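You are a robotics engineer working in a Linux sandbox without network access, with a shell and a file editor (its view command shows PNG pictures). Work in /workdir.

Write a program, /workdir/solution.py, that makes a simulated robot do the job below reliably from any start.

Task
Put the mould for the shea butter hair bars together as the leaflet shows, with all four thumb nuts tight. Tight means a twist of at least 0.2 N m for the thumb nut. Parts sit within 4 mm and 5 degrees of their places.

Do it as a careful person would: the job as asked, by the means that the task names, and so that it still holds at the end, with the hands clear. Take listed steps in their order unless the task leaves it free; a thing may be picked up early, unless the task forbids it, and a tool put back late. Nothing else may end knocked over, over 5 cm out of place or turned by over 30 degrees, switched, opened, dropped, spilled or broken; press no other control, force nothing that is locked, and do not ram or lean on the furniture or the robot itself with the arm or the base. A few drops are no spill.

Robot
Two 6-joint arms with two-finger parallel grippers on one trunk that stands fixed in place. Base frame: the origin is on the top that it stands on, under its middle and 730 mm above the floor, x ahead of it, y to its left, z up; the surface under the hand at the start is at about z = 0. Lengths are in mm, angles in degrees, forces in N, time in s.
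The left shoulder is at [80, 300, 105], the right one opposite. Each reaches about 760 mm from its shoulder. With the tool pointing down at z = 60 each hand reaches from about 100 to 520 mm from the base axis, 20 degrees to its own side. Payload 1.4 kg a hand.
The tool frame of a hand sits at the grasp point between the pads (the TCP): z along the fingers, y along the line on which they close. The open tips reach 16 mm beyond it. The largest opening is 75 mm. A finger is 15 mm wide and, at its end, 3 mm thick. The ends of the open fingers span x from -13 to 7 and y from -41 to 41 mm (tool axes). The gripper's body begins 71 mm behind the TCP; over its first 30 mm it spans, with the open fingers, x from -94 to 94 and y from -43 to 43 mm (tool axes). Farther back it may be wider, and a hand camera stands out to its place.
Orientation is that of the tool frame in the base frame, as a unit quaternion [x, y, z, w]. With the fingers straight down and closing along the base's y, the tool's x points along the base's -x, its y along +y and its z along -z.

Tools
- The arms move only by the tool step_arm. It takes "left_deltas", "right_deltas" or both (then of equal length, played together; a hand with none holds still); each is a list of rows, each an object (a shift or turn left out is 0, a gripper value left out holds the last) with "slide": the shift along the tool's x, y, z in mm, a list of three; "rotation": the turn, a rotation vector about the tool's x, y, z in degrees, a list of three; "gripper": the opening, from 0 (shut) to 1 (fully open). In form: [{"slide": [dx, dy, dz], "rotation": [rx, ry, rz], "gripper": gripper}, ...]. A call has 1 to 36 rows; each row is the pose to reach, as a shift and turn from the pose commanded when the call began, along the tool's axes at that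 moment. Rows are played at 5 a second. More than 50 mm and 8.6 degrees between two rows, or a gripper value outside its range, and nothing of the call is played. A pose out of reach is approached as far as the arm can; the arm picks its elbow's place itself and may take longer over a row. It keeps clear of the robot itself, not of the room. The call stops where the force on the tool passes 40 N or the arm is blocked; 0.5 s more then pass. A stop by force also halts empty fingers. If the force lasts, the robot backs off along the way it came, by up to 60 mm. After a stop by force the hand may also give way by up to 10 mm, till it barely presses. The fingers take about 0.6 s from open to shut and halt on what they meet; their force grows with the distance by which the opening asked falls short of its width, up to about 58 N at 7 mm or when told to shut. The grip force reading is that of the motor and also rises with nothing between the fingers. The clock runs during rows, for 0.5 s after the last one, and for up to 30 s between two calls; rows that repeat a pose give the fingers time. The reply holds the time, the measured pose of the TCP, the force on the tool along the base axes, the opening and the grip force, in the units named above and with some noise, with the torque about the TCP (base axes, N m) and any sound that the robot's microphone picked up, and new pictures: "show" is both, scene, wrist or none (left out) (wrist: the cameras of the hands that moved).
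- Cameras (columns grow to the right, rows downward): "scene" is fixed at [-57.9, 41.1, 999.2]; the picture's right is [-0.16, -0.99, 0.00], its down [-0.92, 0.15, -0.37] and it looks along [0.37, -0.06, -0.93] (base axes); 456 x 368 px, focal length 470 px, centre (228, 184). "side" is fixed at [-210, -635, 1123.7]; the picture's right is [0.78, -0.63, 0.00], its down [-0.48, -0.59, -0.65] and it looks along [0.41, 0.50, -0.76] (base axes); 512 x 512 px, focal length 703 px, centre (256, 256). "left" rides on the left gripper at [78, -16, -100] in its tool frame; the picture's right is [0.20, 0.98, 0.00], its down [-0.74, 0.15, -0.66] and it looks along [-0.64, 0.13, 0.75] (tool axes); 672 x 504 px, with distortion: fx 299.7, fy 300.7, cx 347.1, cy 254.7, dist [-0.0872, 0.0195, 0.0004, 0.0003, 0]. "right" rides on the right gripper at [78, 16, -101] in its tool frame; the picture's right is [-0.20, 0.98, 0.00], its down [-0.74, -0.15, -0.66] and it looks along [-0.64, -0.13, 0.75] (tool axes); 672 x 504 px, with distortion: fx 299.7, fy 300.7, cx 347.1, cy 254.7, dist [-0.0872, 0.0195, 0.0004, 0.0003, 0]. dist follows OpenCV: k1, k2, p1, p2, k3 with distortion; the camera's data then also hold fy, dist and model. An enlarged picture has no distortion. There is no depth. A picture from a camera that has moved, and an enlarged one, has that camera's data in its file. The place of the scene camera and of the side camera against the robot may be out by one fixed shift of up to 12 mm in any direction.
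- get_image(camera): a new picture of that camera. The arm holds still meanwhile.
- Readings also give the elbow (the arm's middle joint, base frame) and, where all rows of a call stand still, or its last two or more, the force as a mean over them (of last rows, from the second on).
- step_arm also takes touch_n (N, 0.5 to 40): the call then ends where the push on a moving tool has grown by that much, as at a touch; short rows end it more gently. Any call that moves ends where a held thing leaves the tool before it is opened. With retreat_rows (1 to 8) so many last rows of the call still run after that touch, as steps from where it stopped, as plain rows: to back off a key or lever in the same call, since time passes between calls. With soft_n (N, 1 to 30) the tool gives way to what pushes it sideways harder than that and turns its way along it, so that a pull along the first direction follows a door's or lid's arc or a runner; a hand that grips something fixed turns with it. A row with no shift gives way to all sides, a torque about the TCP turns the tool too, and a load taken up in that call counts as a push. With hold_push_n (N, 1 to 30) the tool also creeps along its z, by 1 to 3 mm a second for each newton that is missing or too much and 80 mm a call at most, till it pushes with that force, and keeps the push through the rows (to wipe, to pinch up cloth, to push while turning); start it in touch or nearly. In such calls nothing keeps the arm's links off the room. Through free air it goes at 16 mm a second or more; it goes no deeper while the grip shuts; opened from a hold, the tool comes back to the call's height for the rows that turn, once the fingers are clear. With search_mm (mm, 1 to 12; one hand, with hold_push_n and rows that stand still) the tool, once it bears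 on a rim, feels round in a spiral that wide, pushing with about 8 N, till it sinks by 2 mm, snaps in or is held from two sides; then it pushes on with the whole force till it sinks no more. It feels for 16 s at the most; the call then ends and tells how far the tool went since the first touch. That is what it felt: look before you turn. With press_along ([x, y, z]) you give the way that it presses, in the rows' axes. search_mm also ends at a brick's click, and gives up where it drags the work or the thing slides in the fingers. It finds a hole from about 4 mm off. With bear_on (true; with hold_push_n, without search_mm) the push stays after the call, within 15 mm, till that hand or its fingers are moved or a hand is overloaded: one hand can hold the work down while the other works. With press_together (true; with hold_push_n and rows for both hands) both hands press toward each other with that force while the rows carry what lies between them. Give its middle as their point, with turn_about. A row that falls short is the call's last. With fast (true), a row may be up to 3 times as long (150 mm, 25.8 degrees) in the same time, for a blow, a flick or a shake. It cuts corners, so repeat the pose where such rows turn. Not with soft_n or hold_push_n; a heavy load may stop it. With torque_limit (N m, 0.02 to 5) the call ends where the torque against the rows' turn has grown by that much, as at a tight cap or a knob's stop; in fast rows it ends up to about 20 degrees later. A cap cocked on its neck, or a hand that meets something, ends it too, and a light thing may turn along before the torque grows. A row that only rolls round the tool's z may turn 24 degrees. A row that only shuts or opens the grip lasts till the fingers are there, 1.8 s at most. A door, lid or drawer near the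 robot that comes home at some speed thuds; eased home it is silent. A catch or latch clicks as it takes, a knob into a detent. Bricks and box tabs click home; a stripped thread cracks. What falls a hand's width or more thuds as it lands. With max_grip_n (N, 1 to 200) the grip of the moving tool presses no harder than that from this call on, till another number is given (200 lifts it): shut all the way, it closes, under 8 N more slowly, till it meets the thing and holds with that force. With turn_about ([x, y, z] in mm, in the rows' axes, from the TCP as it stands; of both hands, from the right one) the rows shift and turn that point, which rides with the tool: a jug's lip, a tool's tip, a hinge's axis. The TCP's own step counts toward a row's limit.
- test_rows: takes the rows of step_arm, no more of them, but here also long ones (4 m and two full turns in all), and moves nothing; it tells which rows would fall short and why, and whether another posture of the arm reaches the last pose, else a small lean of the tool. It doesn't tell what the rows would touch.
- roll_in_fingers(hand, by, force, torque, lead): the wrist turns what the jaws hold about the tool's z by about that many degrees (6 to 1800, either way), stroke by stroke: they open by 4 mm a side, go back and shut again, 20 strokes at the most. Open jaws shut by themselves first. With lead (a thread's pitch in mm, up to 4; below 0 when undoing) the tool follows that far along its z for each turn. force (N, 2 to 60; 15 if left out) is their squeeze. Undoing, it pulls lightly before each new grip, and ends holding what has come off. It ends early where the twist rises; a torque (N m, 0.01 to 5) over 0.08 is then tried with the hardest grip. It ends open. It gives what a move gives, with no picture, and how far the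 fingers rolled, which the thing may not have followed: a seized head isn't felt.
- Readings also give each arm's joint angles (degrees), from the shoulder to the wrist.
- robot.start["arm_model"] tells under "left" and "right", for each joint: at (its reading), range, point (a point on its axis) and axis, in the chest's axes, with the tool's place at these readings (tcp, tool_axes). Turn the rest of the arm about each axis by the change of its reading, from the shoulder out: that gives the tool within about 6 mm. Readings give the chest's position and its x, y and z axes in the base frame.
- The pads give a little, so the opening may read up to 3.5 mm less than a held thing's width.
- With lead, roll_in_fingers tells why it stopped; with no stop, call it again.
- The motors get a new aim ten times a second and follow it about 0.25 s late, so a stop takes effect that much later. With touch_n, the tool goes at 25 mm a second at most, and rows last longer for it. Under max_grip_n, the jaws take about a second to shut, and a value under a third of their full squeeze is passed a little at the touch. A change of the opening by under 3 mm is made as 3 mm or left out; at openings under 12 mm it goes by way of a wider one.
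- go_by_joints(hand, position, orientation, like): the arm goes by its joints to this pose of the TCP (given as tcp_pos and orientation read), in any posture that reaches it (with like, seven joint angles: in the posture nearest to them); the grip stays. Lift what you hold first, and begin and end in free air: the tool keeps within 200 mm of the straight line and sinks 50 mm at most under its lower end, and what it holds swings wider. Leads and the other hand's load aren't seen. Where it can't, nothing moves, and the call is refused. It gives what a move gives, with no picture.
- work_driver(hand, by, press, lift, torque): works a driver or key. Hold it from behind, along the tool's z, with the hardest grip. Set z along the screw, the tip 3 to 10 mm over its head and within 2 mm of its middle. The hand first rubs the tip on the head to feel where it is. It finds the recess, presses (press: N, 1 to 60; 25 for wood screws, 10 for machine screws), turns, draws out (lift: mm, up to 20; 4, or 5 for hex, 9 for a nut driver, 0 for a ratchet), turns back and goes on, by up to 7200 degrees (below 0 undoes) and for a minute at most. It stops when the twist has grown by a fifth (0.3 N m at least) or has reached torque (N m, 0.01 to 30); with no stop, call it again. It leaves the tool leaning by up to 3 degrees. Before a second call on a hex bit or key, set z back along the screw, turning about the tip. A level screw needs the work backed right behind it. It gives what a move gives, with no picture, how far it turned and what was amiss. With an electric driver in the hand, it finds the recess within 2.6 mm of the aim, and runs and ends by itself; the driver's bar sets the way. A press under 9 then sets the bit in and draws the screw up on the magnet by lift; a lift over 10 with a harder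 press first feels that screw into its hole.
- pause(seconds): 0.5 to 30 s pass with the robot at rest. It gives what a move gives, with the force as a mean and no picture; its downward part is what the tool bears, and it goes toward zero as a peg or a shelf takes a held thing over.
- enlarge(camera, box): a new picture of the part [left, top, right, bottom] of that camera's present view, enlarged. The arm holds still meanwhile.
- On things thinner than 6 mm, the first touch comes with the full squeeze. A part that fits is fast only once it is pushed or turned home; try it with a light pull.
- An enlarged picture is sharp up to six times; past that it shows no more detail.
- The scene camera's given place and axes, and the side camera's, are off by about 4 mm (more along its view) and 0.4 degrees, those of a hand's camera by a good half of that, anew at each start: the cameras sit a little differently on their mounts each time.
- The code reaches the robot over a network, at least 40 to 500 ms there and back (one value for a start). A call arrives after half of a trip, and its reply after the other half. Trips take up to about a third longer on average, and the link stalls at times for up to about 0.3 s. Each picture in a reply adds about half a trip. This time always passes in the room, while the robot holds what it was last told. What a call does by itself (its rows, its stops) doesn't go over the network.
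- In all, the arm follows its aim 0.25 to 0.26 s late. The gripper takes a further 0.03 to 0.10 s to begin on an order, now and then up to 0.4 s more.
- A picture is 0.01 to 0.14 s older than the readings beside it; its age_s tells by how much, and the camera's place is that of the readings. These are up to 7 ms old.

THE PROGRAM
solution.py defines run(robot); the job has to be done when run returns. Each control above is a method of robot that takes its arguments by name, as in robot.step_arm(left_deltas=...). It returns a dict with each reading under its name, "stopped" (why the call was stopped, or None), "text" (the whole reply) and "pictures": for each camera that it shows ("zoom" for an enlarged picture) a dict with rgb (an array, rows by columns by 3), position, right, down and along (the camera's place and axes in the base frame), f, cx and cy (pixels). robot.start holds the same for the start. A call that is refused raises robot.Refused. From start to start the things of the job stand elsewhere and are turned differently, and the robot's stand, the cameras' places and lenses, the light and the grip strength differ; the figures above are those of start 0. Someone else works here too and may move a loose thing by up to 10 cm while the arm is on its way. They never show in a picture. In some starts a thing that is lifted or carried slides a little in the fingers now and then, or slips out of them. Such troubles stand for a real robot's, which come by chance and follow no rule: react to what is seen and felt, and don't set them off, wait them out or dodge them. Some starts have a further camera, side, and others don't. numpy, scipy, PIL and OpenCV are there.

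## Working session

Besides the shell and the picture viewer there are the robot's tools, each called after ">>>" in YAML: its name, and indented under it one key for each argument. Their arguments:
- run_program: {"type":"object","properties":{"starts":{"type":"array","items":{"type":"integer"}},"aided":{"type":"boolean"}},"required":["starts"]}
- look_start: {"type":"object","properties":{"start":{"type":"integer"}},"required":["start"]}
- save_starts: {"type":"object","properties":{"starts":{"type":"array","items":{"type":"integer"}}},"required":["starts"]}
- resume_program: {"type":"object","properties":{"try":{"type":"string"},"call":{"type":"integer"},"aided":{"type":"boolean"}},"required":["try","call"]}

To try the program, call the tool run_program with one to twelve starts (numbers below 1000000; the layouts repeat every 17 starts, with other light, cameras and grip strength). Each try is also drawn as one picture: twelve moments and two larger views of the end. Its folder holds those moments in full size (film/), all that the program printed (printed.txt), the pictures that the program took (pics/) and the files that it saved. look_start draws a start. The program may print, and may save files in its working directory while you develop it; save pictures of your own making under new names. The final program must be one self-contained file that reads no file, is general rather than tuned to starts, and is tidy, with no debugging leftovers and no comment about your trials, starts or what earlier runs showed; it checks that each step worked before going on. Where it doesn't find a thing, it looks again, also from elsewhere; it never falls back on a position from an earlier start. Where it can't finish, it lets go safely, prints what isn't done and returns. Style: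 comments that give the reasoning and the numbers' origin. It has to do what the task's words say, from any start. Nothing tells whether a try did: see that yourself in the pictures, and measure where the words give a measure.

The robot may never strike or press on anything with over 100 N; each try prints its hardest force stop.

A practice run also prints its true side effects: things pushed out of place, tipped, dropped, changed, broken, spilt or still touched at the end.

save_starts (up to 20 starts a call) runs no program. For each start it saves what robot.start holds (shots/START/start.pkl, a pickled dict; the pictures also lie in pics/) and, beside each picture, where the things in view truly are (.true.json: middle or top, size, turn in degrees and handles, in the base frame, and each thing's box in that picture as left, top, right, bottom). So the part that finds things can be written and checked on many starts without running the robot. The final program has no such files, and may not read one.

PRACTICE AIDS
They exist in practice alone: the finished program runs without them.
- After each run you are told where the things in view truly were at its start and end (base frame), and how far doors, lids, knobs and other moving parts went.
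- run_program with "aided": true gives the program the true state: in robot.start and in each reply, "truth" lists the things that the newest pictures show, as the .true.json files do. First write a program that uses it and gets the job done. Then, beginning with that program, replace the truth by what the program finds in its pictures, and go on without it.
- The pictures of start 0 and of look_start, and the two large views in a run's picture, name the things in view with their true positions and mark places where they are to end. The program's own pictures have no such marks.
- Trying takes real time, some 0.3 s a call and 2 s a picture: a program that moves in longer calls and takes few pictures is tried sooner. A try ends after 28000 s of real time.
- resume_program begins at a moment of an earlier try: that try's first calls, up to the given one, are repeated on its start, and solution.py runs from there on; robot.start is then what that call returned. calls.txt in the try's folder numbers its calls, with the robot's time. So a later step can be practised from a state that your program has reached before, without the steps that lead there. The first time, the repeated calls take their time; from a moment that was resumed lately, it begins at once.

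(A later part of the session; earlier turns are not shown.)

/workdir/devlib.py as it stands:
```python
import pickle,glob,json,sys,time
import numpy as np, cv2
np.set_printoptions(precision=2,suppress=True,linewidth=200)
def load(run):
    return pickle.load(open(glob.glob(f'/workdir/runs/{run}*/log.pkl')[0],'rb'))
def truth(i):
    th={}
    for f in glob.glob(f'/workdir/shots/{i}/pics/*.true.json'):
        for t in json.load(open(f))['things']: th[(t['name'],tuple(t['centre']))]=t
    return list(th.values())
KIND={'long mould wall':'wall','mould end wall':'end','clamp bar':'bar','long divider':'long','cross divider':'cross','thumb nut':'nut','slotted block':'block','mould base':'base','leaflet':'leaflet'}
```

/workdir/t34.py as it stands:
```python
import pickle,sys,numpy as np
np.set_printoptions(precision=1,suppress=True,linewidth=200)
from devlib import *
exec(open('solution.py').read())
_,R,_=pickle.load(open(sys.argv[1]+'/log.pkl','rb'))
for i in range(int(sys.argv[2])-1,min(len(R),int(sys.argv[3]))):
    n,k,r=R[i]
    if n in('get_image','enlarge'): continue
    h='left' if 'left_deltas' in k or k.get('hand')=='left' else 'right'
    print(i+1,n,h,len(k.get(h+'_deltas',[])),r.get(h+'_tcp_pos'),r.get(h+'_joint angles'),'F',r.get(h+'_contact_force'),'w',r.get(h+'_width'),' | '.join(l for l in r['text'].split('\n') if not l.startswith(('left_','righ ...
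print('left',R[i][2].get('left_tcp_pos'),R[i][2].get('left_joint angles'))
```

View /workdir/runs/023_start4/film.png

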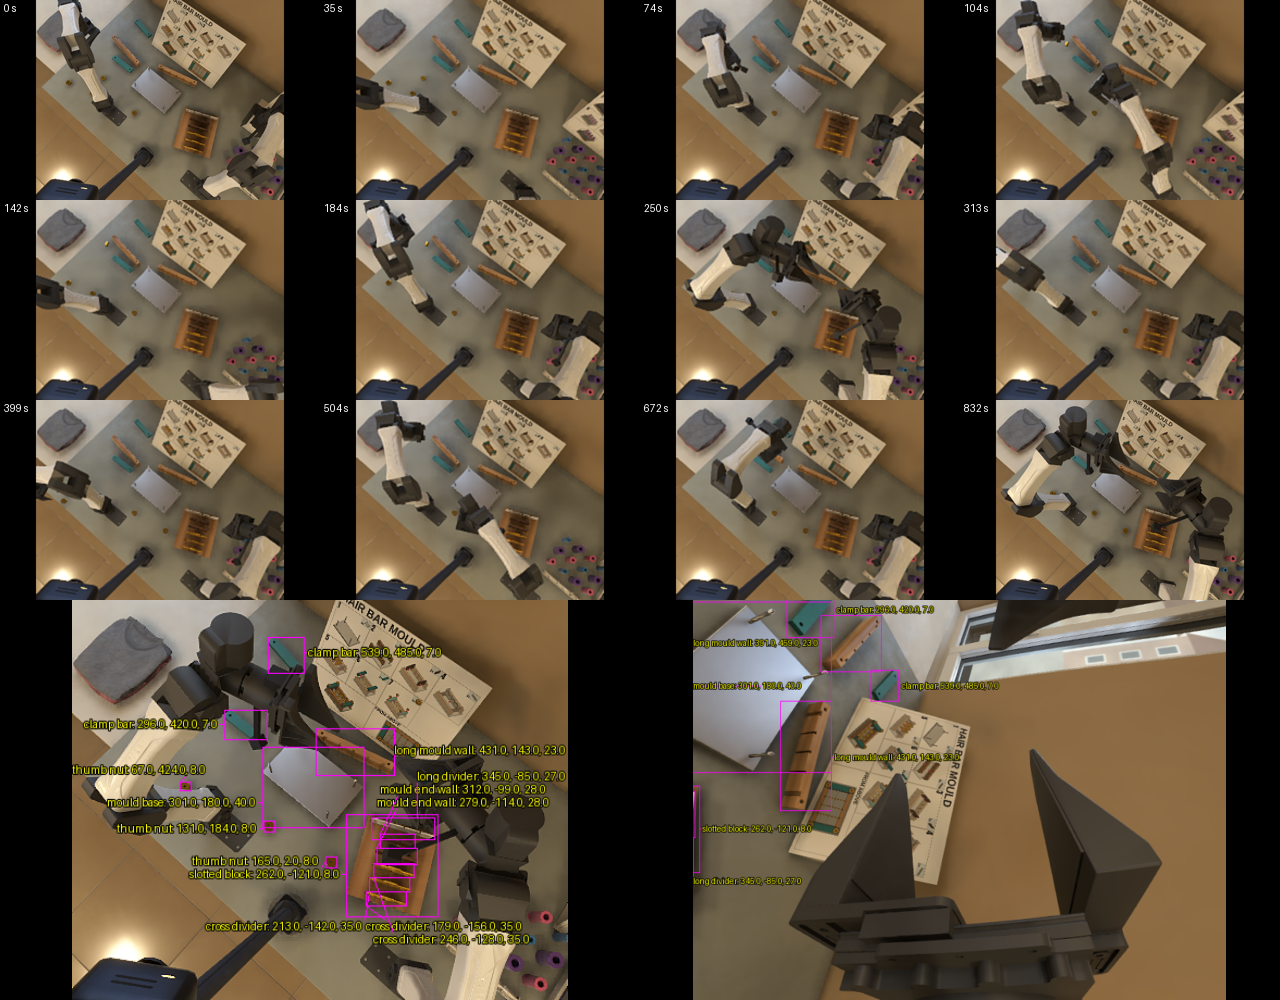

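```bash
cd /workdir; ls; wc -l src/*.py; python3 t34.py runs/023_start4 28 56 | cut -c1-260 | head -120
```

```text
__pycache__
a.txt
an1.py
an10.py
an11.py
an12.py
an13.py
an2.py
an3.py
an4.py
an5.py
an6.py
an7.py
an8.py
an9.py
b.txt
build.sh
bundle.py
bundle2.py
cand.py
chk.py
crop.py
dev_draw.py
dev_hand.py
dev_head.py
dev_search0.py
devlib.py
e1.py
e2.py
e3.py
e4.py
edit.py
exp1.py
exp2.py
exp3.py
exp4.py
exp_base.py
final.sh
head.txt
layouts.pkl
locals.py
log11.pkl
m1.py
m2.py
mem.txt
mklay.py
monitor.sh
mont.py
names.py
old
p1.py
p2.py
p3.py
p4.py
p5.py
p6.py
p7.py
pics
plot.py
r_drop.py
r_drop2.py
r_exp5.py
r_full.py
r_inj.py
r_mix.py
r_noside.py
r_nut.py
r_survey.py
replay.py
runs
shots
show.py
snaps
solution.py
src
start0
t1.py
t10.py
t11.py
t12.py
t13.py
t14.py
t15.py
t16.py
t17.py
t18.py
t19.py
t2.py
t20.py
t21.py
t22.py
t23.py
t24.py
t25.py
t26.py
t27.py
t28.py
t29.py
t3.py
t30.py
t31.py
t32.py
t33.py
t34.py
t4.py
t5.py
t6.py
t7.py
t8.py
t9.py
tl.py
v
   166 src/a_geom.py
   217 src/b_shapes.py
   159 src/c_sight.py
   307 src/d_world.py
   321 src/e_arm.py
   200 src/f_find.py
   213 src/g_plan.py
   287 src/h_survey.py
   705 src/i_job.py
    12 src/j_run.py
  2587 total
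28 step_arm left 8 [193.2, 388.9, 137.1] [-42.7, -16.9, 0.0, 116.2, 81.1, 90.8, 38.0] F [-0.4, -1.2, -0.7] w 24.4 left joints allow a turn about the tool's z of: [180.0, -80.0]
29 step_arm left 15 [183.8, 387.8, 179.6] [-91.8, -31.2, 0.0, 128.3, 85.2, 37.3, -12.7] F [0.6, 0.3, -0.7] w 24.4 left joints allow a turn about the tool's z of: [120.0, -30.0]
30 step_arm left 4 [183.8, 387.8, 179.7] [-91.8, -31.2, 0.0, 128.3, 85.2, 37.3, -12.7] F [0.5, 0.3, -0.8] w 70.1 left joints allow a turn about the tool's z of: [120.0, -30.0] | heard: thud, thud
31 step_arm left 4 [183.8, 387.9, 179.9] [-91.8, -31.2, 0.0, 128.3, 85.2, 37.3, -12.7] F [0.7, -0.9, -1.6] w 0.0 left joints allow a turn about the tool's z of: [120.0, -30.0]
33 step_arm left 4 [183.7, 388.2, 180.0] [-91.9, -31.2, 0.0, 128.2, 85.2, 37.2, -12.8] F [1.8, -1.5, -0.2] w 16.0 left joints allow a turn about the tool's z of: [120.0, -30.0]
34 step_arm left 25 [274.9, 517.4, 227.7] [-53.0, -9.6, 0.0, 93.4, 77.2, 61.8, -105.9] F [1.2, 2.5, 2.5] w 13.0 left joints allow a turn about the tool's z of: [10.0, -240.0]
35 step_arm right 17 [227.2, 179.0, 167.1] [65.9, 30.9, 0.0, 61.2, 52.7, 68.8, -24.9] F [1.2, -0.3, -0.9] w 75.0 right joints allow a turn about the tool's z of: [140.0, -90.0]
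38 step_arm right 10 [154.0, 181.6, 169.2] [78.5, 21.7, 0.0, 75.2, 42.6, 88.9, 0.9] F [0.6, -0.7, -0.8] w 75.0 right joints allow a turn about the tool's z of: [120.0, -120.0]
41 step_arm right 10 [230.8, 185.3, 171.4] [65.8, 32.1, 0.0, 58.7, 53.1, 68.8, -24.8] F [1.8, 4.8, 2.5] w 75.0 right joints allow a turn about the tool's z of: [140.0, -90.0]
44 step_arm left 36 [-160.5, 608.3, 206.6] [-125.7, 18.3, 0.0, 64.2, 77.9, 85.1, -17.5] F [4.0, -6.3, -5.1] w 13.0 left joints allow a turn about the tool's z of: [100.0, -140.0]
45 step_arm left 11 [-247.3, 559.9, 201.2] [-139.9, 23.8, 0.0, 57.8, 78.1, 89.7, 0.4] F [-0.3, 0.2, 0.1] w 13.0 left joints allow a turn about the tool's z of: [120.0, -120.0]
46 step_arm right 36 [432.2, -562.8, 178.6] [-37.7, 27.7, 0.0, 59.3, 65.8, 80.2, -11.5] F [0.0, -0.9, -3.3] w 13.6 right joints allow a turn about the tool's z of: [130.0, -110.0]
47 step_arm right 23 [-246.5, -554.3, 199.2] [-140.1, 23.6, 0.0, 58.4, 78.6, 91.0, 1.7] F [-2.8, -2.9, 2.8] w 13.6 right joints allow a turn about the tool's z of: [120.0, -120.0]
52 step_arm right 30 [306.1, -205.4, 171.6] [2.6, 1.0, 0.0, 97.3, 78.1, 53.3, -26.5] F [0.3, -0.5, 0.2] w 13.6 right joints allow a turn about the tool's z of: [150.0, -90.0]
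53 step_arm left 36 [275.1, 592.3, 178.8] [-35.5, 9.8, 0.0, 90.4, 71.6, 116.3, -88.9] F [5.3, 2.2, 4.1] w 75.0 left joints allow a turn about the tool's z of: [20.0, -220.0]
54 step_arm left 8 [335.1, 533.1, 175.9] [-20.7, 8.1, 0.0, 94.8, 70.8, 120.1, -101.8] F [1.1, 0.2, 0.6] w 75.0 left joints allow a turn about the tool's z of: [10.0, -230.0]
left None None
```

```bash
cd /workdir; cat src/h_survey.py
```

```text
# ----------------------------------------------------------------------------------------------
# The bench: the things on it, and looking for them.
# ----------------------------------------------------------------------------------------------
TABLE = (-120, -800), (760, 950)                  # the corners of all that the arms could reach
BACK = (380, -800), (760, 950)                    # an easel cannot stand nearer, among the arms and the work
IN_RACK = [0.8, 0.4, 0.2, 1.2, 0.2, 0.4]          # a part's play in its slot
# Bearing and radius of the hands while the fixed cameras look. Behind the robot they hide least; what they do
# hide shows in one of the other stances.
STANCES = [(140, 400), (95, 240), (30, 200)]
# Points that span the room over the base in which the parts go in.
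WORK_ROOM = np.array(list(itertools.product((-120, 0, 120), (-75, 0, 75), (0, 130))))


class Bench:
    def __init__(self, robot):
        self.robot, self.world = robot, World()
        self.arms = [Arm(robot, self.world, name) for name in ("left", "right")]
        self.cameras = {name: Frame(self.world, None, camera_pose(picture), [8, 8, 10, 0.45, 0.45, 0.45])
                        for name, picture in robot.start["pictures"].items() if name in ("scene", "side")}
        self.leaflets = [Thing(self.world, "leaflet") for _ in range(2)]    # another job's leaflet stands beside ours
        self.block, self.base = Thing(self.world, "block"), Thing(self.world, "base")
        self.parts = [Thing(self.world, kind) for kind, _ in RACK]
        for part, (_, slot) in zip(self.parts, RACK):
            part.put(self.block, slot, IN_RACK)
        self.parts += [Thing(self.world, kind) for kind in ["wall"] * 2 + ["bar"] * 2 + ["nut"] * 4]
        self.overview, self.watched = None, None
        self.lost = {}     # the last pose of each part that has fallen or been moved, until it is found again
        self.empty = []    # points round which a hand's camera has looked for it in vain

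    def riders(self, thing):
        return [part for part in self.parts if part.parent is thing]

    def free_places(self, kind):
        taken_places = [part.local[:2, 3] for part in self.riders(self.base) if part.kind == kind]
        return [P for P in STEPS[kind] if all(np.linalg.norm(P[:2, 3] - there) > 15 for there in taken_places)]

    def missing(self):
        return [t for t in [self.block, self.base] + self.parts if not t.known and t.parent is None]

    def rise(self, arm):
        """Lifts a hand, with what it holds, to the height for carrying."""
        arm.regain()
        room = Room(arm)
        if room.clearance(arm.q, arm.opening)[2] < CARRY_HEIGHT - 12:
            arm.go(room.column(arm.tool.pose(), arm.opening))

    def travel(self, arm, goal, opening=None):
        self.rise(arm)
        arm.go(Room(arm).way(goal, max(arm.opening, opening or 0)), opening=opening)

    def other(self, arm):
        return self.arms[arm is self.arms[0]]

    def withdraw(self, arm, goal):
        """Sends an arm to wait in this posture, with its fingers nearly shut. Returns whether it had to move."""
        away = np.abs(goal - arm.q).max() > 8
        if away:
            self.travel(arm, goal, 14)
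        return away

    def lookout(self, arm):
        """A posture from which a hand's camera overlooks the mould while the other arm works there. The working
        hand's own camera sees too little of the base, past the part that it holds, to judge how far off it is."""
        room, middle, lens = Room(arm, planning=True), self.base.middle(), arm.first_view

        def costs(q):
            cameras, balls = arm.tool_at(q) @ arm.camera.local, arm.balls(q, 0)[0]
            seen = apply(inverse(cameras), apply(self.base.pose(), WORK_ROOM))
            # The shut fingers stand in the picture like a roof, with its ridge 60 px above the middle.
            across, down = np.moveaxis(lens.project(seen) - lens.centre, -1, 0)
            unseen = np.max([abs(across) - 295, abs(down) - 225, np.minimum(down + 75, 175) - abs(across)], (0, 2))
            rays, links = middle - cameras[:, :3, 3], balls[:, -LINK_BALLS:] - cameras[:, None, :3, 3]
            far = np.linalg.norm(rays, axis=1)
            in_sight = np.einsum("nij,nj->ni", links, rays / far[:, None]) > 0.85 * np.linalg.norm(links, axis=2)
            things, own, height = room.clearance(q, 0)
            to_mould, to_other = [np.linalg.norm(balls[..., :2] - point, axis=2).min(1)
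                                  for point in (middle[:2], self.other(arm).kinematics.base)]
            faults = (np.maximum(unseen, 0) / 60 + in_sight.any(1) + ramp(things, 70, 0) * 3 + ramp(own, 30, 0)
                      + ramp(height, 150, 0) * 6 + ramp(arm.leeway(q), 8, 0) + ramp(to_mould, 300, 0) ** 2 * 6
                      + ramp(to_other, 570, 300) ** 2 * 3 + ramp(-rays[:, 2] / far, 0.45, 0) ** 2 * 4)
            return 10 * faults + (far / 500) ** 2 + (((q - arm.aside(30)) / 200) ** 2).sum(1)

        tries, spread = arm.aside(30)[None], np.array([45, 20, 20, 30, 40, 70])
        for count in (1500, 1500, 1000, 600, 400):
            tries = np.repeat(tries, count // len(tries), 0)
            tries = arm.within_range(tries + spread * self.world.random.normal(size=tries.shape))
            tries, spread = tries[np.argsort(costs(tries))[:20]], spread / 2
        return tries[0]

    def choose_posts(self):
        """Chooses where each arm waits, anew if the mould has been moved."""
        if self.watched is None or max(gap(self.watched, self.base.pose())) > 25:
            self.watched = self.base.pose()
            for arm in self.arms:
                arm.post = self.lookout(arm)

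    def park(self):
        """The first move, made before anything is known: up and inward, which is away from all that stands here."""
        for arm in self.arms:
            arm.regain()
            arm.go([np.r_[arm.drawn_in(arm.q[0] * arm.kinematics.signs[0])[:5], arm.q[5]], arm.aside(STANCES[0][0])])

    def find_missing(self, view, low, high):
        for thing in self.missing():
            if thing in self.lost:
                self.find_lost(view, thing, low, high)
            else:
                find(self.world, view, thing, self.riders(thing), low, high)
        TRACE("view", self, view, "find")  # DBG

    def survey(self):
        """Looks for all that is not known: with the fixed cameras first, then with each hand's all round its arm."""
        for stance in STANCES:
            for arm in self.arms:
                self.withdraw(arm, arm.aside(*stance))
            for name, camera in self.cameras.items():
                view = whole_view(self.robot, name, camera)
                if self.overview is None:
                    self.overview = view
                    for leaflet in self.leaflets:
                        find(self.world, view, leaflet, [], *BACK, LEAFLET_SLOPE)
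                        leaflet.known &= leaflet.pose()[0, 2] < -0.7    # a leaflet faces the robot
                else:
                    measure(self.world, view, self.world.present())
                self.find_missing(view, *TABLE)
                if not self.missing():
                    return
        for arm, other in (self.arms, self.arms[::-1]):
            self.withdraw(other, other.aside())
            for bearing in math.copysign(1, arm.kinematics.base[1]) * np.arange(-60, 101, 40):
                turned = flat_pose(*arm.kinematics.base, 0, bearing)
                self.travel(arm, arm.posture(turned @ pose((210, 0, 160), (0, 178, 0))))
                view, middle = self.look(arm), apply(turned, (320, 0, 0))[:2]
                self.find_missing(view, middle - 240, middle + 240)
                if not self.missing():
                    return
        raise Hopeless("not found: " + ", ".join(NAMES[t.kind] for t in self.missing()))

    def look_at_load(self, arm, view):
        """If what a hand holds has slid in the fingers, takes that in."""
        world, part = self.world, arm.held
        saved, before = world.save(), part.local
        part.loosen([6, 0, 6, 0, 6, 0], parents_axes=True)
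        measure(world, view, [part])
        distance, angle = gap(before, part.local)
        TRACE("say", f"in hand {distance:.1f} mm {angle:.1f} deg, match {part.match:.2f}")  # DBG
        if not part.agrees() or (distance < 2 and angle < (5 if part.kind == "nut" else 2)):    # within the noise
            world.restore(saved)
        part.loosen([0.3, 0.02, 0.3, 0.02, 0.3, 0.02], parents_axes=True)

    def look(self, arm):
        """Measures all that a hand's camera shows."""
        view = arm.view()
        if arm.held:
            self.look_at_load(arm, view)
        measure(self.world, view, [t for t in self.world.present() if t.kind != "leaflet"])
        TRACE("view", self, view, arm.name)  # DBG
        return view

    def sight(self, arm, thing, surely_in_view=True):
        """Measures a thing with a hand's camera. If it does not show there or close by, it has to be looked for;
        the base or the block within the 100 mm that someone may have moved it, and half its length."""
        view = self.look(arm)
        if most_agree(thing.family()) or not (surely_in_view or thing.in_view()):
            return
        loose = thing.parent or thing
        loose.shove(8, 5)
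        measure(self.world, view, loose.family())
        TRACE("view", self, view, "again")  # DBG
        if most_agree(thing.family()):
            return
        if loose in self.parts or most_agree(loose.family()):
            self.lose(thing)
            raise Trouble(f"the {NAMES[thing.kind]} is not where it was")
        middle = loose.middle()[:2]
        find(self.world, view, loose, self.riders(loose), middle - 150, middle + 150)
        TRACE("view", self, view, "refind")  # DBG
        raise Trouble(f"the {NAMES[loose.kind]} is not where it was")

    def check(self, arm, part):
        """Measures the mould and a part on or over it with the cameras of both hands. Returns whether one picture
        shows both where they are thought to be: only that proves how they stand to each other."""
        watcher, mould = self.other(arm), [t for t in self.base.family() if t is not part]
        own = arm.view()
        if arm.held:
            self.look_at_load(arm, own)
        watched = watcher.view(apply(self.base.pose(), WORK_ROOM))
        watcher.tool.loosen([2, 2, 2, 0.4, 0.4, 0.4])
        saved = self.world.save()
        for doubt in (0, 1):
            arm.tool.loosen(doubt * np.array([8, 8, 8, 1.5, 1.5, 1.5]))
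            self.base.shove(4 * doubt, 2 * doubt)
            seen = []
            for view in (watched, own):
                measure(self.world, view, mould + [part])
                TRACE("view", self, view, "own" if view is own else "watch")  # DBG
                seen.append((most_agree(mould), part.agrees()))
            if (True, True) in seen:
                return True
            self.world.restore(saved)
        if not seen[0][0]:
            self.sight(watcher, self.base)
        return False

    def lose(self, part):
        """Gives up what was known of a part's place, so that it is looked for."""
        part.put(None, part.pose())
        part.known, self.lost[part] = False, part.pose()

    def level_under(self, point):
        return max([0] + [bed.shape.size[2] for bed in (self.block, self.base)
                          if (np.abs(apply(inverse(bed.pose()), point)[:2]) < bed.shape.size[:2] / 2).all()])

    def find_lost(self, view, part, low, high):
        """Searches a picture for a part that may have fallen: in the block's slots, in its places on the base,
        and standing, leaning or lying on the table or on either of those two, which are about 15 mm high."""
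        kind, swept, known, part.known = part.kind, [], part.known, False
        for level, roll in itertools.product((0, 15), (0, 45, 90)):
            for score, T in sweep(self.world, view, kind, shifted(at_rest(kind, roll), level * UP), low, high):
                under = self.level_under(apply(T, part.shape.middle))
                if abs(under - level) < 3:
                    swept.append((score, shifted(T, (under - apply(T, part.shape.corners)[:, 2].min()) * UP)))
        slots = [slot for other, slot in RACK if part.shape.size[1] < SHAPES[other].size[1] + 1]
        homes = [self.block.pose() @ slot for slot in slots] + [self.base.pose() @ P for P in self.free_places(kind)]
        beneath = [self.block, self.base] + [t for t in self.riders(self.base) if t.kind != kind]

        def possible(T):
            return ((T[:2, 3] > low).all() and (T[:2, 3] < high).all() and not taken(self.world, view, T, part.shape, beneath)
                    and all(np.linalg.norm(T[:2, 3] - point[:2]) > 60 for point in self.empty))

        guesses = [T for _, T in sorted(swept, key=lambda guess: -guess[0]) if possible(T)][:8] + list(filter(possible, homes))
        part.known = known
        return choose(self.world, view, part, [P for T in guesses for P in look_alikes(part, T, self.lost[part][:3, 0])])

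    def vantage(self, point, face, sides):
        """An arm and a posture for a steep view of a point of the table: from none of these sides, and not edge-on
        to a face with this normal."""
        # The first of these has the point in the middle of the picture and clear of the fingers.
        offsets, options = [(50, 0, -150), (50, 100, -170), (50, -100, -170), (150, 0, -170), (60, 0, -240)], []
        for arm, offset in itertools.product(self.arms, offsets):
            tools = shifted(GRASPS["nut"].poses, point) @ pose(offset)
            q, room = arm.posture(tools), Room(arm, planning=True)
            rays = (tools @ arm.camera.local)[:, :3, 3] - point
            rays /= np.linalg.norm(rays, axis=1)[:, None]
            costs = (room.strain(q, FULLY_OPEN) + 6 * ramp(rays[:, 2], 0.9, 0.6) + 5 * ramp(np.abs(rays @ face), 0.35, 0.1)
                     + sum(8 * ramp(rays @ side, 0.7, 1) for side in sides) + 3 * (offset != offsets[0]))
            options += [(costs[i] + CARRY_HEIGHT - min(CARRY_HEIGHT, room.clearance(q[i], FULLY_OPEN)[2]), arm, q[i], rays[i])
                        for i, in cheapest(costs, 30)]
        if not options:
            raise Hopeless("a part has gone out of reach")
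        return min(options, key=lambda option: option[0])[1:]

    def close_in(self, part):
        """Looks round where a lost part is thought to be, until views from two sides agree on how it lies."""
        T, sides, blank = part.pose(), [], 0
        while len(sides) < 6 and blank < 3:
            point = apply(T, part.shape.middle) * (1, 1, 0)
            arm, q, side = self.vantage(point, UP if part.kind == "nut" else T[:3, 1], sides)
            sides.append(side)
            self.withdraw(self.other(arm), self.other(arm).post)
            self.travel(arm, q, FULLY_OPEN)
            view = self.look(arm)
            if part.known and not part.in_view():
                continue
            kept = self.find_lost(view, part, point[:2] - 170, point[:2] + 170)
            if part.known:
                TRACE("view", self, view, "find")  # DBG
                view = arm.view(apply(part.pose(), hull_points(part.shape)))
                kept &= choose(self.world, view, part, look_alikes(part, part.pose(), self.lost[part][:3, 0]))
                TRACE("view", self, view, "find")  # DBG
            TRACE("say", f"close in {part.kind} known {part.known} kept {kept} at {part.middle()} up {part.pose()[:3, 2].round(2).tolist()} y {part.pose()[:3, 1].round(2).tolist()}")  # DBG
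            if kept:
                return True
            T, blank = (part.pose(), blank) if part.known else (T, blank + 1)
        self.empty.append(point)
        part.known = False
        return False

    def hunt(self, part):
        """Finds a lost part: round where it was last, or else all over the bench."""
        if not self.empty and self.close_in(part):
            return
        self.survey()
        if not self.close_in(part):
            raise Trouble(f"what looked like the {NAMES[part.kind]} from afar is not it")
```

```bash
cd /workdir; head -60 runs/023_start4/log.txt | cut -c1-220; cat runs/023_start4/calls.txt | head -70 | cut -c1-160; ls runs/023_start4 | head -30; ls runs/023_start4/film
```

```text
   0    0.0 mount [  80.5  -13.3 -101.7] match 0.99
   0    0.0 mount [ 74.7  17.5 -99.5] match 0.99
  10   24.9   view find le152/96/79 bl45/96/98 ba177/86/100 cr21/96/0 cr19/90/0 cr19/72/0 en28/78/0 en28/89/0 lo33/55/0 wa88/95/92 wa100/100/100 ba63/98/99 ba58/100/99 nu31/96/99 nu31/100/99 nu20/100/98
  14   24.9   view find le281/66/69 bl99/95/100 ba239/90/99 cr28/100/99 cr28/95/99 cr28/95/99 en25/90/100 en12/100/100 lo15/100/100 wa135/95/100 wa133/98/99 ba91/98/99 ba78/100/100 nu38/99/99 nu42/98/99 nu41/100/100 nu42
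  16   46.5 test_rows -> every row is in reach
  16   46.5 plan nut left cost 0.3 spot 0 margin 6 grasp [-0.3 -2.  19. ] [ 0.  0. -1.]
  16   46.5 CHECKPOINT nut ['467676', '262880'] 74
  17   46.5 test_rows -> every row is in reach
  17   46.5 plan nut left cost 0.1 spot 0 margin 6 grasp [-0.3 -2.  19. ] [ 0.  0. -1.]
  18   46.5   view right bl69/95/100 ba127/96/86 cr43/98/100 en54/92/94 en52/100/80 lo68/93/100 wa6/100/46 wa78/94/95 ba14/100/99 ba10/81/82 nu7/100/99 nu18/100/79 nu16/14/0 nu17/59/52
  20   54.4   view left wa110/100/96 ba99/99/100 nu49/95/99 nu43/100/99 nu48/91/99
  22   59.8   view left wa22/100/100 ba103/100/100 nu75/99/100 nu45/100/94 nu69/100/89
  22   59.8 near [3.7 0.5 0.6] [0.3 0.6 0.2]
  24   63.9   view left wa11/100/100 ba92/100/100 nu83/97/99 nu26/100/99 nu78/99/85
  24   63.9 at grasp [0.4 0.1 1. ] [ 0.4 -0.1 -0.1]
  29   80.8 INJECT drop nut [185.5 391.1 172.5] True
  30   83.0 step_arm -> left joints allow a turn about the tool's z of: [120.0, -30.0] | heard: thud, thud
  31   85.2 TROUBLE injected
  31   85.2 CHECKPOINT nut ['467676', '185328'] 142
  32   85.2 in hand 0.0 mm 0.0 deg, match 0.38
  32   85.2   view left wa84/97/97 ba86/93/100 ba54/99/99 nu44/26/0 nu14/89/97
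  32   85.2 DROPPED nut at [184.9 390.9 173. ]
  36   98.9   view right ba104/100/94 wa44/92/30 wa50/98/100 ba48/97/100 ba34/96/95 nu12/80/89 nu36/96/97
  36   98.9   view find le38/25/80 ba104/100/94 wa44/92/30 wa50/98/100 ba48/97/100 ba34/96/95 nu73/40/0 nu12/80/89 nu36/96/97
  37   98.9   view find ba24/82/100 wa178/100/11 ba121/99/100
  37   98.9 close in nut known False kept False at [322.1 566.9  10.8] up [-0.19, -0.68, 0.71] y [0.19, 0.68, 0.71]
  39  107.7   view right ba142/97/99 wa52/98/75 wa62/98/100 ba45/96/98 ba24/90/94 nu23/2/0 nu41/20/0
  39  107.7   view find le27/30/81 ba142/97/99 wa52/98/75 wa62/98/100 ba45/96/98 ba24/90/94 nu62/59/0 nu23/1/0 nu41/26/0
  40  107.7   view find ba53/79/100 wa160/61/80 ba177/54/99
  40  107.7 close in nut known False kept False at [320.3 563.2  10.8] up [-0.33, -0.62, 0.71] y [0.33, 0.62, 0.71]
  42  116.8   view right ba119/98/93 wa46/88/30 wa50/95/100 ba49/100/100 ba35/92/96 nu19/87/85 nu36/97/98
  42  116.8   view find le38/23/80 ba119/98/93 wa46/88/30 wa50/95/100 ba49/100/100 ba35/92/96 nu59/30/0 nu19/87/85 nu36/97/98
  43  116.8   view find ba19/89/100 wa191/94/11 ba119/99/100
  43  116.8 close in nut known False kept False at [320.8 563.6  10.8] up [-0.17, -0.69, 0.71] y [0.17, 0.69, 0.71]
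  51  147.5   view find le151/75/81 bl45/99/98 ba170/92/100 cr18/85/100 cr19/93/100 cr19/100/100 en29/93/100 en29/96/100 lo35/100/100 wa88/97/95 wa100/100/100 ba62/99/99 ba58/100/99 nu31/100/99 nu44/40/0 nu21/100/98 nu8/
  55  171.4   view left wa98/95/100 ba16/100/99 ba30/100/100 nu52/85/97 nu16/100/100 nu33/100/17
  55  171.4   view find wa98/95/100 ba16/100/99 ba30/100/100 nu60/53/8 nu16/100/100 nu33/100/17
  56  171.4   view find wa96/97/100 nu94/89/100
  56  171.4 close in nut known True kept False at [318.9 566.4  13.1] up [0.31, -0.95, -0.0] y [0.0, -0.0, 1.0]
  58  179.8   view left ba70/92/79 wa100/96/100 wa67/95/100 ba73/99/100 ba60/100/99 nu59/95/96
  58  179.8   view find le15/44/48 ba70/92/79 wa100/96/100 wa67/95/100 ba73/99/100 ba60/100/99 nu57/70/88
  59  179.8   view find wa68/100/100 nu138/66/93
  59  179.8 close in nut known True kept True at [318.8 566.5  13. ] up [0.31, -0.95, -0.0] y [0.0, -0.0, 1.0]
  59  179.8 CHECKPOINT nut ['467676', '216668'] 294
  59  179.8 fetch nut left cost 17.2 grasp [0.  7.2 4. ] [-0.  -0.9  0.3]
  61  192.4   view left wa80/97/100 ba50/78/99 ba11/100/100 nu60/88/99 nu30/100/99
  63  196.6   view left wa84/100/100 ba53/100/99 nu87/99/100 nu37/100/57
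  63  196.6 near [-1.6 -3.2 -2.7] [ 0.9 -0.7 -0.2]
  65  200.5   view left wa89/100/100 ba53/99/100 nu98/96/76 nu2/100/100
  65  200.5 at grasp [ 0.4  0.3 -1.1] [0.  0.1 0.1]
  67  205.9 CHECKPOINT nut ['467676', '216668'] 327
  69  209.5 in hand 1.1 mm 0.0 deg, match 1.00
  69  209.5   view left wa83/97/100 ba41/84/100 ba15/99/100 nu64/98/48 nu36/100/99
  69  209.5 meeting first [20.4 22.1 22.1 22.8 23.4 23.9 24.3 26.7 26.7 27.1 27.3 27.7 28.4 29.3 29.4 29.6 30.2 30.6 30.6 30.9]
  69  209.5 meeting cost 19.6 of which grasp 17.8 at [303.  -23.1 405.6] up [-0.54, -0.79, 0.3] grasp [-2.  0. 19.] [ 0.  0. -1.]
  71  218.8 in hand 4.8 mm 0.3 deg, match 1.00
  71  218.8   view left bl88/84/99 ba27/100/100 cr20/96/99 cr19/100/99 cr8/100/99 en12/99/100 en24/95/100 lo33/93/96 nu66/100/82
  73  223.7   view own nu33/95/100
  73  223.7 reach across 110.0 off [-1.7 -2.2  0.2] 0.7 match 0.96
  74  223.7   view own nu35/92/100
1 1.2 s go_by_joints
2 8.6 s step_arm
3 9.9 s go_by_joints
4 18.1 s step_arm
5 21.5 s step_arm
6 24.9 s step_arm
7 25.4 s enlarge
8 26.1 s enlarge
9 26.8 s enlarge
10 27.6 s enlarge
11 34.7 s enlarge
12 35.4 s enlarge
13 36.1 s enlarge
14 37.1 s enlarge
15 46.5 s step_arm
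16 47.0 s test_rows
17 48.1 s test_rows
18 48.6 s get_image
19 54.4 s step_arm
20 54.9 s get_image
21 59.8 s step_arm
22 60.3 s get_image
23 63.9 s step_arm
24 64.4 s get_image
25 66.8 s step_arm
26 70.1 s step_arm
27 73.7 s step_arm
28 76.8 s step_arm
29 80.8 s step_arm
30 83.0 s step_arm
31 85.2 s step_arm
32 85.8 s get_image
33 88.4 s step_arm
34 94.5 s step_arm
35 98.9 s step_arm
36 99.5 s get_image
37 103.7 s enlarge
38 107.7 s step_arm
39 108.2 s get_image
40 112.9 s enlarge
41 116.8 s step_arm
42 117.2 s get_image
43 121.3 s enlarge
44 130.4 s step_arm
45 133.7 s step_arm
46 141.9 s step_arm
47 147.5 s step_arm
48 148.0 s enlarge
49 148.7 s enlarge
50 149.4 s enlarge
51 150.2 s enlarge
52 160.4 s step_arm
53 168.6 s step_arm
54 171.4 s step_arm
55 171.8 s get_image
56 174.7 s enlarge
57 179.8 s step_arm
58 180.2 s get_image
59 183.9 s enlarge
60 192.4 s step_arm
61 192.8 s get_image
62 196.6 s step_arm
63 197.0 s get_image
64 200.5 s step_arm
65 201.0 s get_image
66 203.4 s step_arm
67 205.9 s step_arm
68 209.5 s step_arm
69 210.0 s get_image
70 218.8 s step_arm
calls.txt
ck0016.pkl
ck0031.pkl
ck0059.pkl
ck0067.pkl
ck0085.pkl
ck0096.pkl
ck0107.pkl
ck0116.pkl
ck0124.pkl
ck0134.pkl
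ck0142.pkl
ck0163.pkl
ck0173.pkl
ck0188.pkl
ck0227.pkl
ck0237.pkl
ck0238.pkl
ck0247.pkl
ck0255.pkl
film
film.png
log.pkl
log.txt
o0010.jpg
o0014.jpg
o0018.jpg
o0020.jpg
o0022.jpg
o0024.jpg
00_0s.png
01_35s.png
02_74s.png
03_104s.png
04_142s.png
05_184s.png
06_250s.png
07_313s.png
08_399s.png
09_504s.png
10_672s.png
11_832s.png
```

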